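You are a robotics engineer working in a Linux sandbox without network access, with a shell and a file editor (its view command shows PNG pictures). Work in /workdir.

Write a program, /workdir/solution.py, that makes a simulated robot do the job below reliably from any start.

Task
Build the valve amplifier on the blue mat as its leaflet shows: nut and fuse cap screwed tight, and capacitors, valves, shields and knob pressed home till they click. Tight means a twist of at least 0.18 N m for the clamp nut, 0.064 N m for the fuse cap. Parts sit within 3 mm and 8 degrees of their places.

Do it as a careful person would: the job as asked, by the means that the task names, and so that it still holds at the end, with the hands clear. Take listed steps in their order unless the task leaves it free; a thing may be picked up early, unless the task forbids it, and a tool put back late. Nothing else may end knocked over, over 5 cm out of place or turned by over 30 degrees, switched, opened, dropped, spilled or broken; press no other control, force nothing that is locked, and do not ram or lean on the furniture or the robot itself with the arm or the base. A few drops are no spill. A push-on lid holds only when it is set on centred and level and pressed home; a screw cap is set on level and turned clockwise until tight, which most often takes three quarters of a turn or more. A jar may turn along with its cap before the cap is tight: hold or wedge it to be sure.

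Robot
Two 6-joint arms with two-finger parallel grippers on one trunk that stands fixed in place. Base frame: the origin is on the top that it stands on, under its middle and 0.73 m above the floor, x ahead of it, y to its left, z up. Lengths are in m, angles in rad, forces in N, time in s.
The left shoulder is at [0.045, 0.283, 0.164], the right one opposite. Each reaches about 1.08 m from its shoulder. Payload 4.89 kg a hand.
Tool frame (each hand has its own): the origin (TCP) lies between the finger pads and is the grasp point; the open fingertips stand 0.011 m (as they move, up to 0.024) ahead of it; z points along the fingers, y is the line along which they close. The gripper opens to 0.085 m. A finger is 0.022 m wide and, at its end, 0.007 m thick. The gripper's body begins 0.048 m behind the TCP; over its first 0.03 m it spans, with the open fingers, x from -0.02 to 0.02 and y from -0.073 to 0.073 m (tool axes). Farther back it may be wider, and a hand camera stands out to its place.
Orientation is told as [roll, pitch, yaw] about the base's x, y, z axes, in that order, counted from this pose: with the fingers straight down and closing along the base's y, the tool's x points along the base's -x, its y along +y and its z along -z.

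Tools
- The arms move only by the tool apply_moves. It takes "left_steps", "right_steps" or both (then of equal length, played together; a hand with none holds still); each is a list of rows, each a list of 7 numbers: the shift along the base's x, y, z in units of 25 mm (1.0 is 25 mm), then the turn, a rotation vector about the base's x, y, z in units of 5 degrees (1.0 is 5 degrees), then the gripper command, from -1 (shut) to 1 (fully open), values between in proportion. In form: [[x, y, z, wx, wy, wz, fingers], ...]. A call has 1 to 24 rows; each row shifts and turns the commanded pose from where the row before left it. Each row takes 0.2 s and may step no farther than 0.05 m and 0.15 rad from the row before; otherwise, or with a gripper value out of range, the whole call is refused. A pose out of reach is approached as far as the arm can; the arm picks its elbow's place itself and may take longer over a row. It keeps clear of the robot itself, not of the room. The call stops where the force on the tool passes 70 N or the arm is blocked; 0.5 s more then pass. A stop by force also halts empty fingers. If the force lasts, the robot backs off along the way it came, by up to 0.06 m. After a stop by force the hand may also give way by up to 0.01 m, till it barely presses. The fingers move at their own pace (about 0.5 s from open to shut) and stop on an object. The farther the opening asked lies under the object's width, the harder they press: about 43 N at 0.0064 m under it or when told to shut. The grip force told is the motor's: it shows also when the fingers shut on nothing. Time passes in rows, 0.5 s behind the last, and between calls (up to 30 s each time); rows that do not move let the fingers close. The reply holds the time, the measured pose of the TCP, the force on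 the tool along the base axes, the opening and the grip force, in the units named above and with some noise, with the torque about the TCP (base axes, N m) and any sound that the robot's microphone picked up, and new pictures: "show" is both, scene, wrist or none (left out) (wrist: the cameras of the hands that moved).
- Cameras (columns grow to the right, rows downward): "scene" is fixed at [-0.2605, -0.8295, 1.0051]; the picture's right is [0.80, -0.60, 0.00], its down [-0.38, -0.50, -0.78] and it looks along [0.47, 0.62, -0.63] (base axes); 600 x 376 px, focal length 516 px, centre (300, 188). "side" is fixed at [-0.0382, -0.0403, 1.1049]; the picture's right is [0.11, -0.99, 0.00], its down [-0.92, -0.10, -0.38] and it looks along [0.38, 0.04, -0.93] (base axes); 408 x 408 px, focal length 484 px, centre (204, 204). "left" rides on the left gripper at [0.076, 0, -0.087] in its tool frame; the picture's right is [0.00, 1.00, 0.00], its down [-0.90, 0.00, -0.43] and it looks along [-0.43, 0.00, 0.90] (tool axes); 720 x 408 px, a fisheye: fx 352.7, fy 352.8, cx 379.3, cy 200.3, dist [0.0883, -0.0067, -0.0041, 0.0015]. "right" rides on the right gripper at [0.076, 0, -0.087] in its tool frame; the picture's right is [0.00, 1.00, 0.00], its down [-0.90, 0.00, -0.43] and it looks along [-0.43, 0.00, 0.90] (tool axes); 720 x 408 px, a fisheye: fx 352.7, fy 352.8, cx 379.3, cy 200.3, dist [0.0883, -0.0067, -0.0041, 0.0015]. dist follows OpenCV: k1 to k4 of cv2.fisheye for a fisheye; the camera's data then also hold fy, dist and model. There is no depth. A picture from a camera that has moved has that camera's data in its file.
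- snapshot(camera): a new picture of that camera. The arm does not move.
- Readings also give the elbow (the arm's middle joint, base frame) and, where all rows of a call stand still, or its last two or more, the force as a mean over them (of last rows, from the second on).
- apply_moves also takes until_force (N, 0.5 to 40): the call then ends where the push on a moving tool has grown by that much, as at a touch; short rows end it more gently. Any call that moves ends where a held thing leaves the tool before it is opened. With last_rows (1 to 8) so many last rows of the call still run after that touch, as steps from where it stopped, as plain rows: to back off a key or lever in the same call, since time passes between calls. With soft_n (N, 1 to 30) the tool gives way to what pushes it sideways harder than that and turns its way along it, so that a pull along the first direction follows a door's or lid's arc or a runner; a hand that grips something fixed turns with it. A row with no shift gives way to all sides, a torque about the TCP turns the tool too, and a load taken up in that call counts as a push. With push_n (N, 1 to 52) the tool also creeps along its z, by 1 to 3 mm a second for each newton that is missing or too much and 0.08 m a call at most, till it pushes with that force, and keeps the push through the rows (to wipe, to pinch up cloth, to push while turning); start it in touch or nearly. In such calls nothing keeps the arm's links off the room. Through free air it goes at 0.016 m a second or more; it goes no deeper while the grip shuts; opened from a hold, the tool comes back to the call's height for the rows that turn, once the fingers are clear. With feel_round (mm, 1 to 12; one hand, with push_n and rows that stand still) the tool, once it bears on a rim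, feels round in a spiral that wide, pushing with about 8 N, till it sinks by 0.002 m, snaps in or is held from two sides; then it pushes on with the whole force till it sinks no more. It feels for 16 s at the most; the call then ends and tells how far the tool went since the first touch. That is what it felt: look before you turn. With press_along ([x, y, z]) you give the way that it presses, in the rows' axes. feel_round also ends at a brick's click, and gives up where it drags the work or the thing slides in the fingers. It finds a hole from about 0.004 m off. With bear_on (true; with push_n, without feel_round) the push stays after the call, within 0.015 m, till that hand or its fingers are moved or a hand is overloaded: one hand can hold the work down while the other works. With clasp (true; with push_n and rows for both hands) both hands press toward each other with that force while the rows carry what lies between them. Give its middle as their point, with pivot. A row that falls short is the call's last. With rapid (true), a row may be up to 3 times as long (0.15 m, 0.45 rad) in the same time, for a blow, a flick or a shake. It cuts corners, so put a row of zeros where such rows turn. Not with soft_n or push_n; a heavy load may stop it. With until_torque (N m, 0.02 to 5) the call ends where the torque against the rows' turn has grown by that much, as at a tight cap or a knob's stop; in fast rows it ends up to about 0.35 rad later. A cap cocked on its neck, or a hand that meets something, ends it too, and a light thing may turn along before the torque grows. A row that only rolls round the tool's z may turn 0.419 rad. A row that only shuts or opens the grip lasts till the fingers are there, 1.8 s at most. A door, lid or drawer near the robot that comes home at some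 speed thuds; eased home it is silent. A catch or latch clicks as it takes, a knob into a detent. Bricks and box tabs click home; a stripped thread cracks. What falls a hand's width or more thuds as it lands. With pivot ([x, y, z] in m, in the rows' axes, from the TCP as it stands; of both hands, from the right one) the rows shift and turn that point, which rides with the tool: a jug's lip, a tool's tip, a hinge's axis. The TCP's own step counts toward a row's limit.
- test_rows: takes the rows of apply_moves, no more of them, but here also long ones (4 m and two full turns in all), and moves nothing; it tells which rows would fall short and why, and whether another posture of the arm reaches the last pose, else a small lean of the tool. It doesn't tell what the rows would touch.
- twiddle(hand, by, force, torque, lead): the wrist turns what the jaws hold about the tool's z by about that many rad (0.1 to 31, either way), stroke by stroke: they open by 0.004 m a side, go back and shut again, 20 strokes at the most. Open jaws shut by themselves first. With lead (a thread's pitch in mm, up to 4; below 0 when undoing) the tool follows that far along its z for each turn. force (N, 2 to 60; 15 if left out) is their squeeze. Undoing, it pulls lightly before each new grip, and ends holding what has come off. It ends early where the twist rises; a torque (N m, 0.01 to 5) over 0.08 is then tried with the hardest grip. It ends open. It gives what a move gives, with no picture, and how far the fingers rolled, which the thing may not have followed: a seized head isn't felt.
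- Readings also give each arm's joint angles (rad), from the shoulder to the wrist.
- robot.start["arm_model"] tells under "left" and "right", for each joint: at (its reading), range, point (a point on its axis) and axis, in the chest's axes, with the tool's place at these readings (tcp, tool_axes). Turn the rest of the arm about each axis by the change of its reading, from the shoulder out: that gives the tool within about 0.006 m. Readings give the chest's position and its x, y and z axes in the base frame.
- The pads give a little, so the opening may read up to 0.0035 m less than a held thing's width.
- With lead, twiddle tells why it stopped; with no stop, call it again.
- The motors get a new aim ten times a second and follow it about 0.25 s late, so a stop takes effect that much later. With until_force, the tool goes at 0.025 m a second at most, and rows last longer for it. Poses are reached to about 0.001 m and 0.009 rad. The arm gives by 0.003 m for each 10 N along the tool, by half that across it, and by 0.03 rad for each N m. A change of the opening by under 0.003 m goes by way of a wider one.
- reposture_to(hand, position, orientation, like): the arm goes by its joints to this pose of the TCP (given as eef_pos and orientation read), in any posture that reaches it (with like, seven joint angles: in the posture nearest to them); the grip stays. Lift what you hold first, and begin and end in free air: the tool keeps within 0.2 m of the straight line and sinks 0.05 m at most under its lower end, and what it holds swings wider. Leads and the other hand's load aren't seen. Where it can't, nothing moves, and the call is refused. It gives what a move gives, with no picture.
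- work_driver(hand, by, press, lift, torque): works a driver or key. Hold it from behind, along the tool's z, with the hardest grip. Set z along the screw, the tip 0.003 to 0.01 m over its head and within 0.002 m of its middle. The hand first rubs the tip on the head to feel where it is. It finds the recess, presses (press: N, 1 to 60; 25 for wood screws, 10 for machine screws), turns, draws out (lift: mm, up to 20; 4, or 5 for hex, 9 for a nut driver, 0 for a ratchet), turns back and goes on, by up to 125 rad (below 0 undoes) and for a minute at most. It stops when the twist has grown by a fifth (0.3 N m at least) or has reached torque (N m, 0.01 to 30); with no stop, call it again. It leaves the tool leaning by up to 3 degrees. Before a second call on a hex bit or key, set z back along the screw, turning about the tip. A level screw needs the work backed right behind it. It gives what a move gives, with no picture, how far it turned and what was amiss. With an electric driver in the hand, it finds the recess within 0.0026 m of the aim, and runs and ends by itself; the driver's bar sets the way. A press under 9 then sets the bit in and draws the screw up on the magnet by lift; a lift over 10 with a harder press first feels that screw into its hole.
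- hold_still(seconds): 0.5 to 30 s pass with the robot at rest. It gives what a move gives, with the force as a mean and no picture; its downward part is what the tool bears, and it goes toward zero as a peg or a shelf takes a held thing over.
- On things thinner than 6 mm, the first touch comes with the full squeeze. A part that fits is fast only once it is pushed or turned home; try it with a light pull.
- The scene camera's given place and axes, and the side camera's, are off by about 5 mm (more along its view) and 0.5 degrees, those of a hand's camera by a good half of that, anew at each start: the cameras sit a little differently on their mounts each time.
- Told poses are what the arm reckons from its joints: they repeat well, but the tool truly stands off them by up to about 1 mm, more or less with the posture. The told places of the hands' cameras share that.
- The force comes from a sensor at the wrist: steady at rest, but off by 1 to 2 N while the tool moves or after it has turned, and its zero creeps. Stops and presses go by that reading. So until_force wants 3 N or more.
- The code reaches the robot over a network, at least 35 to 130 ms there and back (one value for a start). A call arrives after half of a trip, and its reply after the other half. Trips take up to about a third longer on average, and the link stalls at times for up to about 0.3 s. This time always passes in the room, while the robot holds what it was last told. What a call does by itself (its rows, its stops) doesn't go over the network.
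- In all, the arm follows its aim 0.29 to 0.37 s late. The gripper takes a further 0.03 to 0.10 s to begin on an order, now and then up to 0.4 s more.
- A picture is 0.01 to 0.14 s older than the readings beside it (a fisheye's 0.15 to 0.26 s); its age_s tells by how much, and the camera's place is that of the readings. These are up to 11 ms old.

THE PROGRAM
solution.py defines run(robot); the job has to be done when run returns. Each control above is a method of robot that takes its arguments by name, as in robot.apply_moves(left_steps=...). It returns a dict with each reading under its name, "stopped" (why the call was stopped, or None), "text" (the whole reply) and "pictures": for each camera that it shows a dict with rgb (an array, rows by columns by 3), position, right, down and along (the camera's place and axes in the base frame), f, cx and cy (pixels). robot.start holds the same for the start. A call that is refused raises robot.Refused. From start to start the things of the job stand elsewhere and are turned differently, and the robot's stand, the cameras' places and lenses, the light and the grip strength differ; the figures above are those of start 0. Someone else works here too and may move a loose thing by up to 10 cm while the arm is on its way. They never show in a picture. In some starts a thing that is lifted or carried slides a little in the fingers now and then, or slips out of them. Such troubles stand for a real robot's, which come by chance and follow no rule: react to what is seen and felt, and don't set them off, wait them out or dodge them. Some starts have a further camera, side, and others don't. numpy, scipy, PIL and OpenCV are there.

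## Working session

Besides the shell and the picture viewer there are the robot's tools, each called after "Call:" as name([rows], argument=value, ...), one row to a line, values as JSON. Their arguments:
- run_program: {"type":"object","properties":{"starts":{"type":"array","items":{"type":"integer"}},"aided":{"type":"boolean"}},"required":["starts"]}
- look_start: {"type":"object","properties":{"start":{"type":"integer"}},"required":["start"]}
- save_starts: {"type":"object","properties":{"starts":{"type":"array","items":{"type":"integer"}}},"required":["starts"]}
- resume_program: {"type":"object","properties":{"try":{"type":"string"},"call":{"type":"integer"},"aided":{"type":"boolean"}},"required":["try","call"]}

Start 0 reads:
clock: 0.0
left_eef_pos: [0.575, 0.2283, 0.3345]
left_orientation: [0.0, 0.001, 0.002]
left_wrist_force: [0.0, 0.0, 0.0]
left_wrist_torque: [0.0, 0.0, 0.0]
left_gripper_width: 0.0853
left_grip_force: 0.0
left_joint angles: [0.11, 0.098, 0.0, 1.499, 1.595, 1.571, 0.112]
left_elbow: [0.1002, 0.409, 0.587]
right_eef_pos: [0.6607, -0.2926, 0.2842]
right_orientation: [0.0, 0.0, 0.002]
right_wrist_force: [0.0, 0.0, 0.0]
right_wrist_torque: [0.0, 0.0, 0.0]
right_gripper_width: 0.0853
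right_grip_force: 0.0
right_joint angles: [-0.01, 0.262, 0.0, 1.433, 1.695, 1.571, -0.012]
right_elbow: [0.1701, -0.4141, 0.5751]
chest position: [0.0, 0.0001, 0.1638]
chest axes: [[1.0, 0.0004, 0.0], [-0.0004, 1.0, 0.0], [0.0, 0.0, 1.0]]
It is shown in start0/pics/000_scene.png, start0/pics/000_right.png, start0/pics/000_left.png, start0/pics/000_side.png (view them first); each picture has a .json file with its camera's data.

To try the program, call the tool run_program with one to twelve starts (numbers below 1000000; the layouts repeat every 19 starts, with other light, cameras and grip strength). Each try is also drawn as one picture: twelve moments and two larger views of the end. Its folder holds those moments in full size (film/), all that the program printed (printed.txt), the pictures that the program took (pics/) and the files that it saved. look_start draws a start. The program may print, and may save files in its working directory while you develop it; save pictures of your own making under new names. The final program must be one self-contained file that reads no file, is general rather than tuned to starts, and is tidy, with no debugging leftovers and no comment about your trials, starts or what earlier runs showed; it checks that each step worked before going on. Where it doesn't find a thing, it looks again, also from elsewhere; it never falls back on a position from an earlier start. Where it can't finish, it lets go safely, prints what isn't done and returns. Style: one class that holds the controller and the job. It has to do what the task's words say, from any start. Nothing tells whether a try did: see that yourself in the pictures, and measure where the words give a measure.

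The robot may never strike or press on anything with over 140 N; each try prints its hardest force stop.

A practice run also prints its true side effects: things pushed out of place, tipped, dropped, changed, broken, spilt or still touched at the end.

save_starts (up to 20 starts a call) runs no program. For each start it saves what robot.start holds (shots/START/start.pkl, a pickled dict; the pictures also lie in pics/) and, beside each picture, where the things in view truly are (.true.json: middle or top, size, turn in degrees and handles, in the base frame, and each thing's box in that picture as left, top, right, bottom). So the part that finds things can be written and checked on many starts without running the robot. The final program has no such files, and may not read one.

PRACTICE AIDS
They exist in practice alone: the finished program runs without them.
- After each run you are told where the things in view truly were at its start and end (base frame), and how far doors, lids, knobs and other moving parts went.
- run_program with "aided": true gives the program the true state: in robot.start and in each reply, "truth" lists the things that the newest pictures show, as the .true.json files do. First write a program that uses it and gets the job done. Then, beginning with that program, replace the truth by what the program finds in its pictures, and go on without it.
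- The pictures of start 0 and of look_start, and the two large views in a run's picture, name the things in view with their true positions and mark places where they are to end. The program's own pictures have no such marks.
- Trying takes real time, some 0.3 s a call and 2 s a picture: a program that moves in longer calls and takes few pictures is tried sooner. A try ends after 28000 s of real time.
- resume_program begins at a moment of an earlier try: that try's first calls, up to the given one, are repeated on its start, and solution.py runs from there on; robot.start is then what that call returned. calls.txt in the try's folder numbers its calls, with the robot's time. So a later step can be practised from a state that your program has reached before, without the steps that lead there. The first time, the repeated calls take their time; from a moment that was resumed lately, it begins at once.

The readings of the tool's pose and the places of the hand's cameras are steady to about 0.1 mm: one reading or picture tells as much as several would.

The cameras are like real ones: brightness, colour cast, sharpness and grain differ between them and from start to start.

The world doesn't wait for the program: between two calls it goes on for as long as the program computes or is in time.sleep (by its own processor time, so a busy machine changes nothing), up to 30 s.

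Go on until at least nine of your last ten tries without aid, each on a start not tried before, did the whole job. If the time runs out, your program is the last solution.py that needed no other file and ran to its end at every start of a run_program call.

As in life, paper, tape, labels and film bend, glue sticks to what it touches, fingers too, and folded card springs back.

```bash
cd /workdir; ls -laR . | head -50; nproc; free -g; python3 -c "import sys, cv2, numpy, scipy; print(sys.version, cv2.__version__, numpy.__version__, scipy.__version__)"; for f in start0/pics/*.json; do echo $f; cat $f; echo; done
```

```text
.:
total 16
drwxr-xr-x  4 agent agent 4096 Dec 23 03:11 .
drwxr-xr-x 22 root  root  4096 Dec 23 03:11 ..
drwxr-xr-x  2 agent agent 4096 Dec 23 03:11 pics
drwxr-xr-x  3 agent agent 4096 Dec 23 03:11 start0

./pics:
total 8
drwxr-xr-x 2 agent agent 4096 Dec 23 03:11 .
drwxr-xr-x 4 agent agent 4096 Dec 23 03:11 ..

./start0:
total 12
drwxr-xr-x 3 agent agent 4096 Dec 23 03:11 .
drwxr-xr-x 4 agent agent 4096 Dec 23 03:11 ..
drwxr-xr-x 2 agent agent 4096 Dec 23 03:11 pics

./start0/pics:
total 1400
drwxr-xr-x 2 agent agent   4096 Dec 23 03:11 .
drwxr-xr-x 3 agent agent   4096 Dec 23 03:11 ..
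-rw-r--r-- 1 agent agent    270 Jan  1  1970 000_left.json
-rw-r--r-- 1 agent agent 389043 Jan  1  1970 000_left.png
-rw-r--r-- 1 agent agent    273 Jan  1  1970 000_right.json
-rw-r--r-- 1 agent agent 389458 Jan  1  1970 000_right.png
-rw-r--r-- 1 agent agent    200 Jan  1  1970 000_scene.json
-rw-r--r-- 1 agent agent 333028 Jan  1  1970 000_scene.png
-rw-r--r-- 1 agent agent    200 Jan  1  1970 000_side.json
-rw-r--r-- 1 agent agent 287682 Jan  1  1970 000_side.png
2
               total        used        free      shared  buff/cache   available
Mem:               3           0           3           0           0           3
Swap:              0           0           0
3.13.15 (main, Aug  5 2026, 12:25:43) [GCC 15.3.0] 4.12.0 2.3.5 1.16.1
start0/pics/000_left.json
{"position": [0.4989, 0.2285, 0.421], "right": [-0.0007, 1.0, 0.0006], "down": [0.9036, 0.0003, 0.4282], "along": [0.4282, 0.0009, -0.9036], "f": 352.7, "cx": 379.3, "cy": 200.3, "fy": 352.8, "dist": [0.0883, -0.0067, -0.0041, 0.0015], "model": "fisheye", "age_s": 0.18}
start0/pics/000_right.json
{"position": [0.5839, -0.2927, 0.3708], "right": [-0.0011, 1.0, 0.0004], "down": [0.9031, 0.0009, 0.4295], "along": [0.4295, 0.0009, -0.9031], "f": 352.7, "cx": 379.3, "cy": 200.3, "fy": 352.8, "dist": [0.0883, -0.0067, -0.0041, 0.0015], "model": "fisheye", "age_s": 0.176}
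start0/pics/000_scene.json
{"position": [-0.2605, -0.8295, 1.0051], "right": [0.8004, -0.5995, 0.0], "down": [-0.3775, -0.5041, -0.7768], "along": [0.4657, 0.6217, -0.6298], "f": 516.5, "cx": 300.0, "cy": 188.0, "age_s": 0.077}
start0/pics/000_side.json
{"position": [-0.0382, -0.0403, 1.1049], "right": [0.1117, -0.9937, 0.0], "down": [-0.9197, -0.1034, -0.3787], "along": [0.3763, 0.0423, -0.9255], "f": 484.4, "cx": 204.0, "cy": 204.0, "age_s": 0.076}
```

View /workdir/start0/pics/000_scene.png

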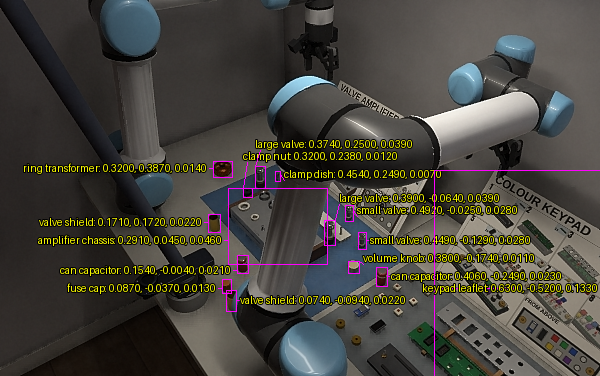

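View /workdir/start0/pics/000_right.png

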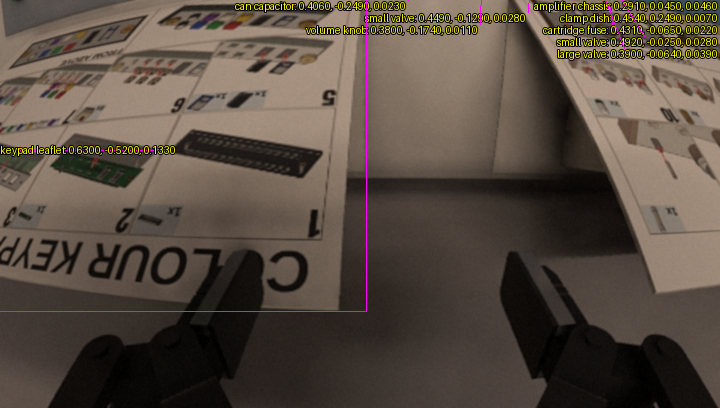

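View /workdir/start0/pics/000_left.png

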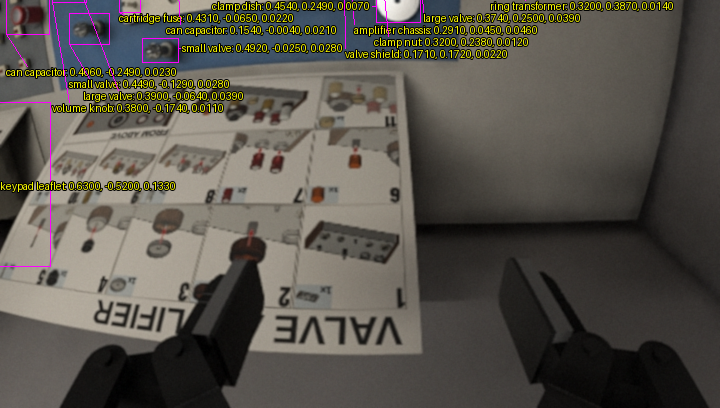

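View /workdir/start0/pics/000_side.png

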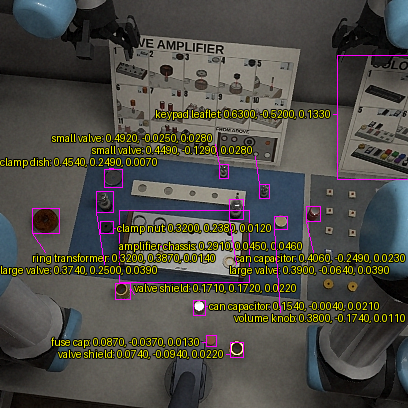

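Call:
save_starts(starts=[0,1,2,3,4,5,6,7,8,9,10,11,12,13,14,15,16,17,18,19])

```text
shots/0: start.pkl, pics/000_scene.true.json, pics/000_right.true.json, pics/000_left.true.json, pics/000_side.true.json
shots/1: start.pkl, pics/000_scene.true.json, pics/000_right.true.json, pics/000_left.true.json, pics/000_side.true.json
shots/2: start.pkl, pics/000_scene.true.json, pics/000_right.true.json, pics/000_left.true.json, pics/000_side.true.json
shots/3: start.pkl, pics/000_scene.true.json, pics/000_right.true.json, pics/000_left.true.json, pics/000_side.true.json
shots/4: start.pkl, pics/000_scene.true.json, pics/000_right.true.json, pics/000_left.true.json, pics/000_side.true.json
shots/5: start.pkl, pics/000_scene.true.json, pics/000_right.true.json, pics/000_left.true.json, pics/000_side.true.json
shots/6: start.pkl, pics/000_scene.true.json, pics/000_right.true.json, pics/000_left.true.json, pics/000_side.true.json
shots/7: start.pkl, pics/000_scene.true.json, pics/000_right.true.json, pics/000_left.true.json, pics/000_side.true.json
shots/8: start.pkl, pics/000_scene.true.json, pics/000_right.true.json, pics/000_left.true.json, pics/000_side.true.json
shots/9: start.pkl, pics/000_scene.true.json, pics/000_right.true.json, pics/000_left.true.json, pics/000_side.true.json
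shots/10: start.pkl, pics/000_scene.true.json, pics/000_right.true.json, pics/000_left.true.json, pics/000_side.true.json
shots/11: start.pkl, pics/000_scene.true.json, pics/000_right.true.json, pics/000_left.true.json, pics/000_side.true.json
shots/12: start.pkl, pics/000_scene.true.json, pics/000_right.true.json, pics/000_left.true.json, pics/000_side.true.json
shots/13: start.pkl, pics/000_scene.true.json, pics/000_right.true.json, pics/000_left.true.json, pics/000_side.true.json
shots/14: start.pkl, pics/000_scene.true.json, pics/000_right.true.json, pics/000_left.true.json, pics/000_side.true.json
shots/15: start.pkl, pics/000_scene.true.json, pics/000_right.true.json, pics/000_left.true.json, pics/000_side.true.json
shots/16: start.pkl, pics/000_scene.true.json, pics/000_right.true.json, pics/000_left.true.json, pics/000_side.true.json
shots/17: start.pkl, pics/000_scene.true.json, pics/000_right.true.json, pics/000_left.true.json, pics/000_side.true.json
shots/18: start.pkl, pics/000_scene.true.json, pics/000_right.true.json, pics/000_left.true.json, pics/000_side.true.json
shots/19: start.pkl, pics/000_scene.true.json, pics/000_right.true.json, pics/000_left.true.json, pics/000_side.true.json
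```

```bash
cd /workdir; ls shots/0/pics; cat shots/0/pics/000_side.true.json; python3 -c "
import pickle
d=pickle.load(open('shots/0/start.pkl','rb'))
for k,v in d.items():
    if k=='pictures':
        for c,p in v.items(): print(c,{a:(b if a!='rgb' else b.shape) for a,b in p.items()})
    else: print(k,v)
"
```

```text
000_left.json
000_left.png
000_left.true.json
000_right.json
000_right.png
000_right.true.json
000_scene.json
000_scene.png
000_scene.true.json
000_side.json
000_side.png
000_side.true.json
{"time_s": 0.0, "things": [{"name": "amplifier chassis", "centre": [0.291, 0.045, 0.046], "size": [0.284, 0.134, 0.087], "yaw": -90.0, "tilt": 0, "foot_top_z": [0.002, 0.089], "box": [119, 210, 249, 282]}, {"name": "ring transformer", "centre": [0.32, 0.387, 0.014], "size": [0.056, 0.056, 0.028], "yaw": 177.0, "tilt": 0, "foot_top_z": [0.0, 0.028], "box": [32, 208, 59, 233]}, {"name": "clamp dish", "centre": [0.454, 0.249, 0.007], "size": [0.046, 0.046, 0.009], "yaw": 122.0, "tilt": 0, "foot_top_z": [0.002, 0.011], "box": [104, 169, 122, 187]}, {"name": "cartridge fuse", "centre": [0.431, -0.065, 0.022], "size": [0.006, 0.006, 0.032], "yaw": -90.0, "tilt": 0, "foot_top_z": [0.006, 0.038]}, {"name": "clamp nut", "centre": [0.32, 0.238, 0.012], "size": [0.027, 0.027, 0.02], "yaw": 121.0, "tilt": 0, "foot_top_z": [0.002, 0.022], "box": [100, 221, 113, 233]}, {"name": "fuse cap", "centre": [0.087, -0.037, 0.013], "size": [0.021, 0.021, 0.025], "yaw": -77.0, "tilt": 0, "foot_top_z": [0.0, 0.025], "box": [206, 335, 216, 346]}, {"name": "can capacitor", "centre": [0.154, -0.004, 0.021], "size": [0.025, 0.025, 0.042], "yaw": -8.0, "tilt": 0, "foot_top_z": [0.0, 0.042], "box": [193, 300, 205, 315]}, {"name": "can capacitor", "centre": [0.406, -0.249, 0.023], "size": [0.025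, 0.025, 0.042], "yaw": 170.0, "tilt": 0, "foot_top_z": [0.002, 0.044], "box": [306, 206, 320, 221]}, {"name": "small valve", "centre": [0.449, -0.129, 0.028], "size": [0.021, 0.021, 0.051], "yaw": 9.0, "tilt": 0, "foot_top_z": [0.002, 0.053], "box": [259, 184, 269, 198]}, {"name": "small valve", "centre": [0.492, -0.025, 0.028], "size": [0.021, 0.021, 0.051], "yaw": -3.0, "tilt": 0, "foot_top_z": [0.002, 0.053], "box": [219, 164, 228, 178]}, {"name": "valve shield", "centre": [0.171, 0.172, 0.022], "size": [0.028, 0.028, 0.044], "yaw": 45.0, "tilt": 0, "foot_top_z": [0.0, 0.044], "box": [115, 283, 130, 299]}, {"name": "valve shield", "centre": [0.074, -0.094, 0.022], "size": [0.028, 0.028, 0.044], "yaw": 178.0, "tilt": 0, "foot_top_z": [0.0, 0.044], "box": [230, 342, 243, 357]}, {"name": "large valve", "centre": [0.39, -0.064, 0.039], "size": [0.029, 0.029, 0.074], "yaw": -109.0, "tilt": 0, "foot_top_z": [0.002, 0.076], "box": [229, 199, 243, 219]}, {"name": "large valve", "centre": [0.374, 0.25, 0.039], "size": [0.029, 0.029, 0.074], "yaw": -2.0, "tilt": 0, "foot_top_z": [0.002, 0.076], "box": [96, 191, 113, 212]}, {"name": "volume knob", "centre": [0.38, -0.174, 0.011], "size": [0.028, 0.028, 0.017], "yaw": -56.0, "tilt": 0, "foot_top_z": [0.002, 0.019], "box": [274, 216, 287, 229]}, {"name": "keypad leaflet", "centre": [0.63, -0.52, 0.133], "size": [0.42, 0.193, 0.265], "yaw": -90.0, "tilt": 0, "foot_top_z": [0.0, 0.265], "box": [337, 55, 408, 179]}]}stopped None
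text clock: 0.0
left_eef_pos: [0.575, 0.2283, 0.3345]
left_orientation: [0.0, 0.001, 0.002]
left_wrist_force: [0.0, 0.0, 0.0]
left_wrist_torque: [0.0, 0.0, 0.0]
left_gripper_width: 0.0853
left_grip_force: 0.0
left_joint angles: [0.11, 0.098, 0.0, 1.499, 1.595, 1.571, 0.112]
left_elbow: [0.1002, 0.409, 0.587]
right_eef_pos: [0.6607, -0.2926, 0.2842]
right_orientation: [0.0, 0.0, 0.002]
right_wrist_force: [0.0, 0.0, 0.0]
right_wrist_torque: [0.0, 0.0, 0.0]
right_gripper_width: 0.0853
right_grip_force: 0.0
right_joint angles: [-0.01, 0.262, 0.0, 1.433, 1.695, 1.571, -0.012]
right_elbow: [0.1701, -0.4141, 0.5751]
chest position: [0.0, 0.0001, 0.1638]
chest axes: [[1.0, 0.0004, 0.0], [-0.0004, 1.0, 0.0], [0.0, 0.0, 1.0]]
clock 0.0
left_eef_pos [0.575, 0.2283, 0.3345]
left_orientation [0.0, 0.001, 0.002]
left_wrist_force [0.0, 0.0, 0.0]
left_wrist_torque [0.0, 0.0, 0.0]
left_gripper_width 0.0853
left_grip_force 0.0
left_joint angles [0.11, 0.098, 0.0, 1.499, 1.595, 1.571, 0.112]
left_elbow [0.1002, 0.409, 0.587]
right_eef_pos [0.6607, -0.2926, 0.2842]
right_orientation [0.0, 0.0, 0.002]
right_wrist_force [0.0, 0.0, 0.0]
right_wrist_torque [0.0, 0.0, 0.0]
right_gripper_width 0.0853
right_grip_force 0.0
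right_joint angles [-0.01, 0.262, 0.0, 1.433, 1.695, 1.571, -0.012]
right_elbow [0.1701, -0.4141, 0.5751]
chest position [0.0, 0.0001, 0.1638]
chest axes [[1.0, 0.0004, 0.0], [-0.0004, 1.0, 0.0], [0.0, 0.0, 1.0]]
scene {'position': array([-0.2605, -0.8295,  1.0051]), 'right': array([ 0.8004, -0.5995,  0.    ]), 'down': array([-0.3775, -0.5041, -0.7768]), 'along': array([ 0.4657,  0.6217, -0.6298]), 'f': 516.5, 'cx': 300.0, 'cy': 188.0, 'age_s': 0.077, 'rgb': (376, 600, 3)}
right {'position': array([ 0.5839, -0.2927,  0.3708]), 'right': array([-1.1e-03,  1.0e+00,  4.0e-04]), 'down': array([9.031e-01, 9.000e-04, 4.295e-01]), 'along': array([ 4.295e-01,  9.000e-04, -9.031e-01]), 'f': 352.7, 'cx': 379.3, 'cy': 200.3, 'fy': 352.8, 'dist': array([ 0.0883, -0.0067, -0.0041,  0.0015]), 'model': 'fisheye', 'age_s': 0.176, 'rgb': (408, 720, 3)}
left {'position': array([0.4989, 0.2285, 0.421 ]), 'right': array([-7.e-04,  1.e+00,  6.e-04]), 'down': array([9.036e-01, 3.000e-04, 4.282e-01]), 'along': array([ 4.282e-01,  9.000e-04, -9.036e-01]), 'f': 352.7, 'cx': 379.3, 'cy': 200.3, 'fy': 352.8, 'dist': array([ 0.0883, -0.0067, -0.0041,  0.0015]), 'model': 'fisheye', 'age_s': 0.18, 'rgb': (408, 720, 3)}
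side {'position': array([-0.0382, -0.0403,  1.1049]), 'right': array([ 0.1117, -0.9937,  0.    ]), 'down': array([-0.9197, -0.1034, -0.3787]), 'along': array([ 0.3763,  0.0423, -0.9255]), 'f': 484.4, 'cx': 204.0, 'cy': 204.0, 'age_s': 0.076, 'rgb': (408, 408, 3)}
arm_model {'left': {'at': [0.1103, 0.09739, 0.0, 1.49959, 1.59593, 1.5708, 0.11083], 'range': [[-2.96706, 2.96706], [-1.65806, 1.95477], [0.0, 0.0], [0.03491, 2.86234], [-1.15192, 4.76475], [-2.96706, 2.96706], [-3.05433, 3.05433]], 'point': [[0.06, 0.42, 0.0], [0.0448, 0.2828, 0.0], [0.0448, 0.2828, 0.0], [0.1003, 0.4085, 0.423], [0.4898, 0.3653, 0.4128], [0.4758, 0.2391, 0.4128], [0.5751, 0.2281, 0.3127]], 'axis': [[0.0, 0.0, -1.0], [0.1101, 0.9939, 0.0], [0.0, 0.0, 0.0], [0.1101, 0.9939, 0.0], [-0.1101, -0.9939, 0.0], [0.9939, -0.1101, -0.0011], [0.0011, -0.0001, 1.0]], 'slides': [False, False, False, False, False, False, False], 'tcp': [0.5749, 0.2281, 0.1706], 'tool_axes': [[-1.0, -0.0006, 0.0011], [-0.0006, 1.0, 0.0001], [-0.0011, 0.0001, -1.0]]}, 'right': {'at': [-0.01134, 0.26197, 0.0, 1.43257, 1.69454, 1.57115, -0.01187], 'range': [[-2.96706, 2.96706], [-1.65806, 1.95477], [0.0, 0.0], [0.03491, 2.86234], [-1.15192, 4.76475], [-2.96706, 2.96706], [-3.05433, 3.05433]], 'point': [[0.06, -0.42, 0.0], [0.0616, -0.282, 0.0], [0.0616, -0.282, 0.0], [0.1701, -0.4142, 0.4105], [0.5591, -0.4187, 0.3622], [0.5605, -0.2917, 0.3622], [0.6605, -0.2928, 0.2622]], 'axis': [[0.0, 0.0, 1.0], [0.0113, 0.9999, 0.0], [0.0, 0.0, 0.0], [0.0113, 0.9999, 0.0], [-0.0113, -0.9999, 0.0], [-0.9999, 0.0113, 0.0], [0.0, -0.0003, -1.0]], 'slides': [False, False, False, False, False, False, False], 'tcp': [0.6605, -0.2929, 0.1201], 'tool_axes': [[-1.0, -0.0005, 0.0], [-0.0005, 1.0, -0.0003], [0.0, -0.0003, -1.0]]}}
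```

```bash
cd /workdir; cat > truths.py <<'E'
import json,glob,pickle
def truth(s):
    out={}
    for c in ['side','scene','left','right']:
        try: t=json.load(open(f'/workdir/shots/{s}/pics/000_{c}.true.json'))['things']
        except Exception as e: continue
        for x in t: out[(x['name'],tuple(x.get('centre',x.get('top'))))]=x
    return sorted(out.values(),key=lambda x:x['name'])
if __name__=='__main__':
  for s in range(20):
    d=pickle.load(open(f'shots/{s}/start.pkl','rb'))
    print('==',s,list(d['pictures']),d['left_eef_pos'],d['right_eef_pos'],d['chest position'],d['pictures']['scene']['position'], d['pictures']['left']['f'], d['pictures']['left']['rgb'].shape)
    print('; '.join(f"{x['name']} {x['centre']} {x['yaw']}"+(f" TILT{x['tilt']}" if x['tilt'] else '') for x in truth(s)))
E
python3 truths.py
python3 -c "
from PIL import Image
import os
W=Image.new('RGB',(408*5,408*4))
for s in range(20):
    p=f'shots/{s}/pics/000_side.png'
    if os.path.exists(p): W.paste(Image.open(p),(408*(s%5),408*(s//5)))
W.save('pics/sides.png')
W=Image.new('RGB',(600*4,376*5))
for s in range(20):
    p=f'shots/{s}/pics/000_scene.png'
    if os.path.exists(p): W.paste(Image.open(p),(600*(s%4),376*(s//4)))
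W.save('pics/scenes.png')
"
```

```text
== 0 ['scene', 'right', 'left', 'side'] [0.575, 0.2283, 0.3345] [0.6607, -0.2926, 0.2842] [0.0, 0.0001, 0.1638] [-0.2605 -0.8295  1.0051] 352.7 (408, 720, 3)
amplifier chassis [0.291, 0.045, 0.046] -90.0; can capacitor [0.154, -0.004, 0.021] -8.0; can capacitor [0.406, -0.249, 0.023] 170.0; cartridge fuse [0.431, -0.065, 0.022] -90.0; clamp dish [0.454, 0.249, 0.007] 122.0; clamp nut [0.32, 0.238, 0.012] 121.0; fuse cap [0.087, -0.037, 0.013] -77.0; keypad leaflet [0.63, -0.52, 0.133] -90.0; large valve [0.39, -0.064, 0.039] -109.0; large valve [0.374, 0.25, 0.039] -2.0; ring transformer [0.32, 0.387, 0.014] 177.0; small valve [0.449, -0.129, 0.028] 9.0; small valve [0.492, -0.025, 0.028] -3.0; valve shield [0.171, 0.172, 0.022] 45.0; valve shield [0.074, -0.094, 0.022] 178.0; volume knob [0.38, -0.174, 0.011] -56.0
== 1 ['scene', 'right', 'left', 'side'] [0.5859, 0.2608, 0.3226] [0.5365, -0.1626, 0.2961] [-0.0002, -0.0001, 0.1639] [ 0.09   -0.3445  0.8759] 352.7 (408, 720, 3)
amplifier chassis [0.291, 0.095, 0.046] -90.0; can capacitor [0.269, -0.165, 0.023] -52.0; can capacitor [0.113, 0.031, 0.021] -155.0; cartridge fuse [0.431, -0.015, 0.022] -90.0; clamp dish [0.289, 0.3, 0.007] -73.0; clamp nut [0.437, 0.29, 0.012] 50.0; fuse cap [0.161, 0.083, 0.013] 56.0; key switch [0.471, -0.24, 0.011] -90.0; large valve [0.393, 0.107, 0.039] -135.0; large valve [0.158, 0.3, 0.037] 99.0; ring transformer [0.228, 0.443, 0.014] -49.0; small valve [0.347, 0.346, 0.028] 160.0; small valve [0.292, -0.08, 0.028] 119.0; valve shield [0.357, -0.101, 0.024] 30.0; valve shield [0.486, 0.079, 0.024] -152.0; volume knob [0.484, -0.068, 0.011] -2.0
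== 2 ['scene', 'right', 'left', 'side'] [0.573, 0.4933, 0.3125] [0.4747, -0.0042, 0.2906] [-0.0, 0.0001, 0.1638] [ 0.2723 -0.6604  0.7212] 352.7 (408, 720, 3)
amplifier chassis [0.317, 0.133, 0.046] -91.0; amplifier leaflet [0.627, 0.166, 0.133] -92.0; can capacitor [0.388, -0.069, 0.023] -4.0; can capacitor [0.113, -0.028, 0.021] -116.0; cartridge fuse [0.431, -0.015, 0.022] -90.0; clamp dish [0.272, 0.338, 0.007] 59.0; clamp nut [0.415, 0.33, 0.012] 18.0; fuse cap [0.408, -0.2, 0.015] -66.0; large valve [0.428, 0.432, 0.037] 89.0; large valve [0.469, 0.19, 0.039] 88.0; ring transformer [0.15, 0.158, 0.014] 116.0; small valve [0.47, 0.267, 0.028] 167.0; small valve [0.115, 0.028, 0.026] 10.0; valve shield [0.323, -0.109, 0.024] -41.0; valve shield [0.233, -0.192, 0.024] -120.0 TILT8; volume knob [0.118, -0.164, 0.009] 24.0
== 3 ['scene', 'right', 'left', 'side'] [0.6278, 0.2284, 0.2952] [0.5679, -0.277, 0.263] [0.0, 0.0002, 0.164] [0.6057 0.3828 0.9026] 352.7 (408, 720, 3)
amplifier chassis [0.225, 0.035, 0.045] 172.0 TILT1; can capacitor [0.236, -0.097, 0.023] 78.0; can capacitor [0.413, -0.35, 0.023] 115.0; cartridge fuse [0.431, -0.165, 0.022] -90.0; clamp dish [0.211, 0.224, 0.006] 175.0 TILT4; clamp nut [0.14, 0.185, 0.01] 122.0; fuse cap [0.375, -0.212, 0.015] -137.0; key switch [0.471, -0.39, 0.011] -90.0; large valve [0.347, -0.118, 0.039] 143.0; large valve [0.257, -0.184, 0.039] 167.0; ring transformer [0.297, 0.269, 0.014] 35.0; small valve [0.397, 0.156, 0.028] 46.0; small valve [0.291, 0.154, 0.028] 9.0; valve shield [0.351, -0.28, 0.024] 46.0; valve shield [0.18, -0.376, 0.022] -75.0; volume knob [0.289, -0.104, 0.011] 171.0
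== 4 ['scene', 'right', 'left', 'side'] [0.4735, 0.0333, 0.2991] [0.5794, -0.5091, 0.3457] [-0.0001, -0.0, 0.1639] [-0.1307 -0.067   1.1511] 352.7 (408, 720, 3)
amplifier chassis [0.241, -0.005, 0.046] -90.0; amplifier leaflet [0.578, 0.018, 0.133] -90.0; can capacitor [0.141, -0.214, 0.022] -163.0 TILT6; can capacitor [0.114, -0.034, 0.021] -119.0; cartridge fuse [0.381, -0.115, 0.022] -90.0; clamp dish [0.22, 0.325, 0.005] -138.0; clamp nut [0.163, 0.175, 0.012] 3.0; fuse cap [0.328, -0.091, 0.013] -161.0 TILT90; large valve [0.331, -0.041, 0.016] -24.0 TILT91; large valve [0.102, -0.116, 0.037] -30.0; ring transformer [0.392, 0.337, 0.014] 125.0; small valve [0.09, 0.074, 0.026] 158.0; small valve [0.429, -0.162, 0.028] -94.0; valve shield [0.319, -0.183, 0.024] -42.0; valve shield [0.221, -0.231, 0.024] -16.0; volume knob [0.359, 0.193, 0.011] 17.0
== 5 ['scene', 'right', 'left', 'side'] [0.279, 0.6656, 0.312] [0.3841, 0.0593, 0.3192] [-0.0001, 0.0, 0.1641] [-0.2    -0.1703  0.8691] 352.7 (408, 720, 3)
amplifier chassis [0.241, 0.145, 0.046] -90.0; amplifier leaflet [0.576, 0.124, 0.133] -92.0; can capacitor [0.309, -0.147, 0.023] 18.0; can capacitor [-0.027, 0.08, 0.021] -137.0; cartridge fuse [0.381, 0.035, 0.022] -90.0; clamp dish [0.346, 0.348, 0.007] -97.0; clamp nut [0.197, 0.387, 0.012] -114.0; fuse cap [0.418, -0.022, 0.015] -72.0; large valve [0.279, 0.377, 0.039] -132.0; large valve [0.298, 0.472, 0.037] -57.0; ring transformer [0.098, 0.157, 0.014] -55.0; small valve [0.346, 0.252, 0.028] 50.0; small valve [0.219, 0.338, 0.028] -126.0; valve shield [0.085, 0.004, 0.022] 161.0; valve shield [0.22, -0.079, 0.024] -7.0; volume knob [0.429, 0.27, 0.011] -106.0
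== 6 ['scene', 'right', 'left', 'side'] [0.6392, 0.3119, 0.2641] [0.5151, -0.2237, 0.3155] [-0.0002, 0.0, 0.164] [ 0.5355 -0.7378  0.6697] 352.7 (408, 720, 3)
amplifier chassis [0.256, -0.004, 0.046] -87.0; amplifier leaflet [0.586, -0.008, 0.133] -89.0; can capacitor [0.214, -0.215, 0.023] 9.0; can capacitor [0.097, -0.184, 0.021] 64.0; cartridge fuse [0.381, -0.115, 0.022] -90.0; clamp dish [0.379, 0.234, 0.007] -170.0; clamp nut [0.309, 0.225, 0.012] -56.0; fuse cap [0.367, -0.297, 0.015] 170.0; large valve [0.235, 0.19, 0.039] -97.0; large valve [0.058, -0.066, 0.037] -112.0; ring transformer [0.064, 0.11, 0.014] -120.0; small valve [0.375, -0.203, 0.028] -29.0; small valve [0.43, 0.101, 0.028] 37.0; valve shield [0.146, -0.238, 0.024] -160.0 TILT7; valve shield [0.116, -0.053, 0.022] 81.0; volume knob [0.279, -0.241, 0.011] -129.0
== 7 ['scene', 'right', 'left', 'side'] [0.5438, 0.1375, 0.2655] [0.5134, -0.2818, 0.272] [-0.0, -0.0001, 0.164] [-0.0963  0.0032  0.8401] 352.7 (408, 720, 3)
amplifier chassis [0.241, -0.005, 0.046] -90.0; amplifier leaflet [0.578, 0.016, 0.133] -90.0; can capacitor [0.302, -0.242, 0.023] 77.0; can capacitor [0.231, -0.203, 0.023] 147.0; cartridge fuse [0.381, -0.115, 0.022] -90.0; clamp dish [0.291, 0.187, 0.007] -21.0; clamp nut [0.386, 0.182, 0.012] 12.0; fuse cap [0.041, -0.066, 0.013] 155.0; large valve [0.191, 0.226, 0.039] 169.0; large valve [0.099, 0.028, 0.037] 89.0; ring transformer [0.154, 0.329, 0.014] 20.0; small valve [0.334, -0.276, 0.012] -18.0 TILT90; small valve [0.408, -0.219, 0.028] 105.0; valve shield [-0.014, -0.108, 0.022] 130.0; valve shield [0.292, -0.183, 0.024] 113.0; volume knob [0.341, -0.031, 0.011] -2.0
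== 8 ['scene', 'right', 'left', 'side'] [0.5358, 0.1677, 0.2978] [0.5227, -0.2046, 0.3654] [0.0, 0.0, 0.1639] [ 0.4437 -0.6028  0.6935] 352.7 (408, 720, 3)
amplifier chassis [0.267, 0.098, 0.046] -85.0; amplifier leaflet [0.578, 0.028, 0.133] -90.0; can capacitor [0.421, -0.131, 0.023] -45.0; can capacitor [0.063, -0.121, 0.021] -3.0; cartridge fuse [0.381, -0.015, 0.022] -90.0; clamp dish [0.115, 0.257, 0.005] -10.0; clamp nut [0.326, 0.32, 0.012] -175.0; fuse cap [0.439, 0.134, 0.015] -130.0; large valve [0.425, -0.032, 0.039] -114.0; large valve [0.21, -0.111, 0.039] -88.0; ring transformer [0.127, 0.058, 0.015] -8.0 TILT2; small valve [0.428, 0.193, 0.028] 172.0; small valve [0.263, -0.094, 0.028] 132.0; valve shield [0.141, -0.065, 0.023] 56.0 TILT5; valve shield [0.299, -0.19, 0.024] -156.0; volume knob [0.118, -0.133, 0.009] 33.0
== 9 ['scene', 'right', 'left', 'side'] [0.4746, 0.0028, 0.28] [0.5735, -0.5683, 0.3516] [0.0, 0.0, 0.164] [-0.1956  0.3105  0.9813] 352.7 (408, 720, 3)
amplifier chassis [0.241, -0.005, 0.046] -90.0; amplifier leaflet [0.584, 0.023, 0.133] -88.0; can capacitor [0.274, -0.193, 0.023] -40.0; can capacitor [0.086, -0.007, 0.021] -18.0; cartridge fuse [0.381, -0.115, 0.022] -90.0; clamp dish [0.283, 0.21, 0.007] -54.0; clamp nut [0.337, 0.111, 0.012] 107.0; fuse cap [0.469, -0.303, 0.015] 132.0; large valve [0.374, -0.172, 0.039] 178.0; large valve [0.363, 0.308, 0.037] -43.0; ring transformer [0.094, 0.258, 0.014] 137.0; small valve [0.163, -0.207, 0.028] -112.0; small valve [0.212, -0.318, 0.012] 178.0 TILT91; valve shield [0.16, -0.292, 0.023] 159.0 TILT6; valve shield [0.139, -0.019, 0.023] 88.0 TILT5; volume knob [0.429, -0.23, 0.011] 74.0
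== 10 ['scene', 'right', 'left', 'side'] [0.5557, 0.0742, 0.3504] [0.5697, -0.3552, 0.2973] [-0.0, -0.0001, 0.1641] [ 0.2822 -1.2094  1.31  ] 352.7 (408, 720, 3)
amplifier chassis [0.3, -0.079, 0.046] -88.0; can capacitor [0.468, -0.203, 0.023] 15.0; can capacitor [0.354, -0.278, 0.023] 96.0; cartridge fuse [0.431, -0.165, 0.022] -90.0; clamp dish [0.477, 0.262, 0.005] -176.0; clamp nut [0.383, 0.12, 0.012] 141.0; fuse cap [0.427, -0.346, 0.015] -41.0; key switch [0.471, -0.39, 0.011] -90.0; large valve [0.248, 0.157, 0.039] 101.0; large valve [0.448, -0.288, 0.039] -86.0; ring transformer [0.106, -0.039, 0.014] -144.0; small valve [0.442, 0.189, 0.028] -165.0; small valve [0.386, -0.103, 0.026] 52.0 TILT40; valve shield [0.411, -0.226, 0.024] 4.0; valve shield [0.19, -0.141, 0.023] -75.0 TILT5; volume knob [0.481, -0.021, 0.011] -86.0
== 11 ['scene', 'right', 'left', 'side'] [0.5157, 0.2209, 0.2726] [0.5302, -0.184, 0.3208] [0.0, 0.0, 0.1641] [ 0.3865 -0.645   0.7391] 352.7 (408, 720, 3)
amplifier chassis [0.297, 0.058, 0.046] -90.0; amplifier leaflet [0.63, 0.045, 0.133] -90.0; can capacitor [0.107, -0.125, 0.021] -162.0; can capacitor [0.352, -0.124, 0.023] 46.0; cartridge fuse [0.431, -0.065, 0.022] -90.0; clamp dish [0.406, 0.355, 0.005] -87.0; clamp nut [0.238, 0.251, 0.012] 169.0; fuse cap [0.202, -0.263, 0.015] 179.0; large valve [0.108, 0.128, 0.037] -67.0; large valve [0.467, -0.128, 0.039] -127.0; ring transformer [0.314, 0.256, 0.016] -151.0; small valve [0.092, -0.001, 0.026] 40.0; small valve [0.485, 0.022, 0.028] 95.0; valve shield [0.492, -0.052, 0.024] 149.0; valve shield [0.508, -0.212, 0.024] 143.0; volume knob [0.438, -0.189, 0.011] 144.0
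== 12 ['scene', 'right', 'left', 'side'] [0.5447, 0.1339, 0.2835] [0.5029, -0.2493, 0.2979] [0.0002, -0.0001, 0.1639] [ 0.2086 -0.7045  0.7155] 352.7 (408, 720, 3)
amplifier chassis [0.291, -0.055, 0.046] -90.0; amplifier leaflet [0.631, -0.083, 0.133] -88.0; can capacitor [0.149, 0.032, 0.021] 167.0; can capacitor [0.323, -0.269, 0.023] -1.0; cartridge fuse [0.431, -0.165, 0.022] -90.0; clamp dish [0.088, -0.046, 0.005] 95.0; clamp nut [0.415, 0.136, 0.012] -44.0; fuse cap [0.48, -0.109, 0.015] 35.0; large valve [0.49, 0.082, 0.039] -153.0; large valve [0.348, 0.135, 0.039] 103.0; ring transformer [0.279, 0.156, 0.016] 179.0; small valve [0.477, 0.133, 0.028] -35.0; small valve [0.396, 0.004, 0.028] 1.0; valve shield [0.099, -0.126, 0.022] -108.0; valve shield [0.371, -0.238, 0.024] -15.0; volume knob [0.476, 0.013, 0.011] -146.0
== 13 ['scene', 'right', 'left', 'side'] [0.5512, 0.2243, 0.2823] [0.6418, -0.268, 0.259] [0.0001, 0.0, 0.1641] [-0.6499 -0.9871  1.1185] 352.7 (408, 720, 3)
amplifier chassis [0.295, 0.019, 0.046] -88.0; amplifier leaflet [0.639, 0.069, 0.133] -90.0; can capacitor [0.185, 0.044, 0.021] 175.0; can capacitor [0.489, -0.112, 0.023] -21.0; cartridge fuse [0.431, -0.065, 0.022] -90.0; clamp dish [0.277, 0.384, 0.005] -118.0; clamp nut [0.04, 0.178, 0.01] -13.0; fuse cap [0.15, -0.012, 0.013] -134.0; large valve [0.431, 0.243, 0.039] -12.0; large valve [0.361, 0.371, 0.037] 25.0; ring transformer [0.118, 0.114, 0.014] 170.0; small valve [0.385, 0.095, 0.012] -96.0 TILT91; small valve [0.235, -0.175, 0.028] -63.0; valve shield [0.414, -0.158, 0.024] 0.0; valve shield [0.353, -0.248, 0.024] 127.0; volume knob [0.481, -0.187, 0.011] -98.0
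== 14 ['scene', 'right', 'left', 'side'] [0.5874, 0.5484, 0.3494] [0.4663, -0.0904, 0.3639] [-0.0, 0.0001, 0.1641] [ 0.5097 -0.5434  0.6729] 352.7 (408, 720, 3)
amplifier chassis [0.291, 0.145, 0.046] -90.0; can capacitor [0.481, -0.092, 0.023] 123.0; can capacitor [0.476, -0.019, 0.023] -74.0; cartridge fuse [0.431, 0.035, 0.022] -90.0; clamp dish [0.122, 0.138, 0.005] 160.0; clamp nut [0.465, 0.266, 0.012] -35.0; fuse cap [0.36, -0.028, 0.015] -72.0; key switch [0.471, -0.19, 0.011] -90.0; large valve [0.304, 0.463, 0.037] -39.0; large valve [0.371, 0.323, 0.039] 100.0; ring transformer [0.269, 0.339, 0.016] 6.0; small valve [0.482, 0.356, 0.028] -92.0; small valve [0.208, -0.101, 0.028] 152.0; valve shield [0.376, -0.076, 0.024] 154.0; valve shield [0.274, -0.07, 0.024] 179.0; volume knob [0.106, -0.015, 0.009] 138.0
== 15 ['scene', 'right', 'left', 'side'] [0.6365, 0.2839, 0.3276] [0.5296, -0.1836, 0.2968] [0.0002, 0.0, 0.164] [ 0.3009 -0.716   0.7697] 352.7 (408, 720, 3)
amplifier chassis [0.204, -0.062, 0.045] 87.0 TILT1; amplifier leaflet [0.618, -0.041, 0.133] -90.0; can capacitor [0.361, 0.027, 0.023] 74.0; can capacitor [0.334, -0.121, 0.023] -58.0; cartridge fuse [0.431, -0.165, 0.022] -90.0; clamp dish [0.114, 0.207, 0.005] 102.0; clamp nut [0.259, 0.138, 0.012] -52.0; fuse cap [0.149, -0.287, 0.013] -159.0; large valve [0.41, 0.264, 0.014] -171.0 TILT91; large valve [0.225, 0.196, 0.039] 166.0; ring transformer [0.348, 0.222, 0.016] 166.0 TILT4; small valve [0.453, -0.269, 0.028] -122.0; small valve [0.47, 0.175, 0.028] 77.0; valve shield [0.402, -0.222, 0.024] -177.0; valve shield [0.348, -0.183, 0.024] -103.0; volume knob [0.343, -0.298, 0.011] 56.0
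== 16 ['scene', 'right', 'left', 'side'] [0.4817, 0.3512, 0.3657] [0.5376, -0.1602, 0.2948] [-0.0001, -0.0, 0.164] [ 0.4887 -0.6538  0.6899] 352.7 (408, 720, 3)
amplifier chassis [0.287, 0.05, 0.046] -89.0; amplifier leaflet [0.63, 0.045, 0.133] -90.0; can capacitor [0.046, -0.179, 0.021] -177.0; can capacitor [0.336, -0.24, 0.023] -149.0; cartridge fuse [0.431, -0.065, 0.022] -90.0; clamp dish [0.472, 0.3, 0.007] -5.0; clamp nut [0.289, 0.28, 0.012] -169.0; fuse cap [0.397, -0.17, 0.015] -150.0; large valve [0.387, 0.242, 0.039] -46.0; large valve [0.392, 0.009, 0.039] -98.0; ring transformer [0.14, -0.008, 0.014] -132.0; small valve [0.472, 0.224, 0.028] -113.0; small valve [0.143, 0.222, 0.026] -90.0; valve shield [0.116, 0.082, 0.022] -160.0; valve shield [0.302, -0.15, 0.024] 83.0; volume knob [0.498, 0.154, 0.011] 90.0
== 17 ['scene', 'right', 'left', 'side'] [0.5657, 0.2982, 0.3104] [0.5344, -0.1707, 0.2815] [-0.0, 0.0001, 0.164] [ 0.2433 -0.4263  0.8478] 352.7 (408, 720, 3)
amplifier chassis [0.287, 0.126, 0.046] -89.0; amplifier leaflet [0.636, 0.247, 0.133] -89.0; can capacitor [0.226, -0.145, 0.023] 36.0; can capacitor [0.357, -0.149, 0.023] 130.0; cartridge fuse [0.431, 0.035, 0.022] -90.0; clamp dish [0.141, 0.276, 0.005] -62.0; clamp nut [0.374, 0.326, 0.012] -169.0; fuse cap [0.474, -0.024, 0.015] -101.0; large valve [0.468, 0.027, 0.039] 28.0; large valve [0.396, 0.211, 0.039] 149.0; ring transformer [0.297, 0.495, 0.014] -76.0; small valve [0.385, 0.451, 0.01] 174.0 TILT91; small valve [0.493, 0.236, 0.028] 143.0; valve shield [0.168, -0.064, 0.022] 53.0; valve shield [0.139, 0.089, 0.022] -64.0; volume knob [0.289, -0.082, 0.011] -173.0
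== 18 ['scene', 'right', 'left', 'side'] [0.5332, 0.1748, 0.3671] [0.6535, -0.2843, 0.2919] [-0.0, -0.0001, 0.1641] [-0.5981 -0.8411  1.228 ] 352.7 (408, 720, 3)
amplifier chassis [0.291, 0.045, 0.046] -90.0; can capacitor [0.328, -0.241, 0.023] -135.0 TILT9; can capacitor [0.065, -0.165, 0.021] 91.0; cartridge fuse [0.431, -0.065, 0.022] -90.0; clamp dish [0.359, 0.311, 0.007] 73.0; clamp nut [0.49, 0.243, 0.012] 49.0; fuse cap [0.486, -0.208, 0.015] -105.0; keypad leaflet [0.63, -0.52, 0.133] -90.0; large valve [0.417, -0.152, 0.039] 65.0; large valve [0.127, -0.048, 0.037] -16.0; ring transformer [0.113, 0.046, 0.014] -21.0; small valve [0.37, 0.397, 0.026] 147.0; small valve [0.424, 0.273, 0.028] -68.0; valve shield [0.07, -0.076, 0.022] 50.0; valve shield [0.344, -0.138, 0.024] -153.0; volume knob [0.387, 0.037, 0.011] 79.0
== 19 ['scene', 'right', 'left', 'side'] [0.6068, 0.1908, 0.2728] [0.5008, -0.2525, 0.3128] [-0.0001, -0.0001, 0.164] [ 0.0732 -0.158   1.0143] 352.7 (408, 720, 3)
amplifier chassis [0.291, 0.045, 0.046] -90.0; amplifier leaflet [0.63, 0.045, 0.133] -90.0; can capacitor [0.154, -0.004, 0.021] -8.0; can capacitor [0.406, -0.25, 0.023] 170.0; cartridge fuse [0.431, -0.065, 0.022] -90.0; clamp dish [0.454, 0.249, 0.007] 122.0; clamp nut [0.32, 0.238, 0.012] 121.0; fuse cap [0.087, -0.037, 0.013] -77.0; large valve [0.39, -0.064, 0.039] -109.0; large valve [0.374, 0.249, 0.039] -2.0; ring transformer [0.32, 0.387, 0.014] 177.0; small valve [0.449, -0.129, 0.028] 9.0; small valve [0.492, -0.025, 0.028] -3.0; valve shield [0.171, 0.171, 0.022] 45.0; valve shield [0.074, -0.094, 0.022] 178.0; volume knob [0.38, -0.174, 0.011] -56.0
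```

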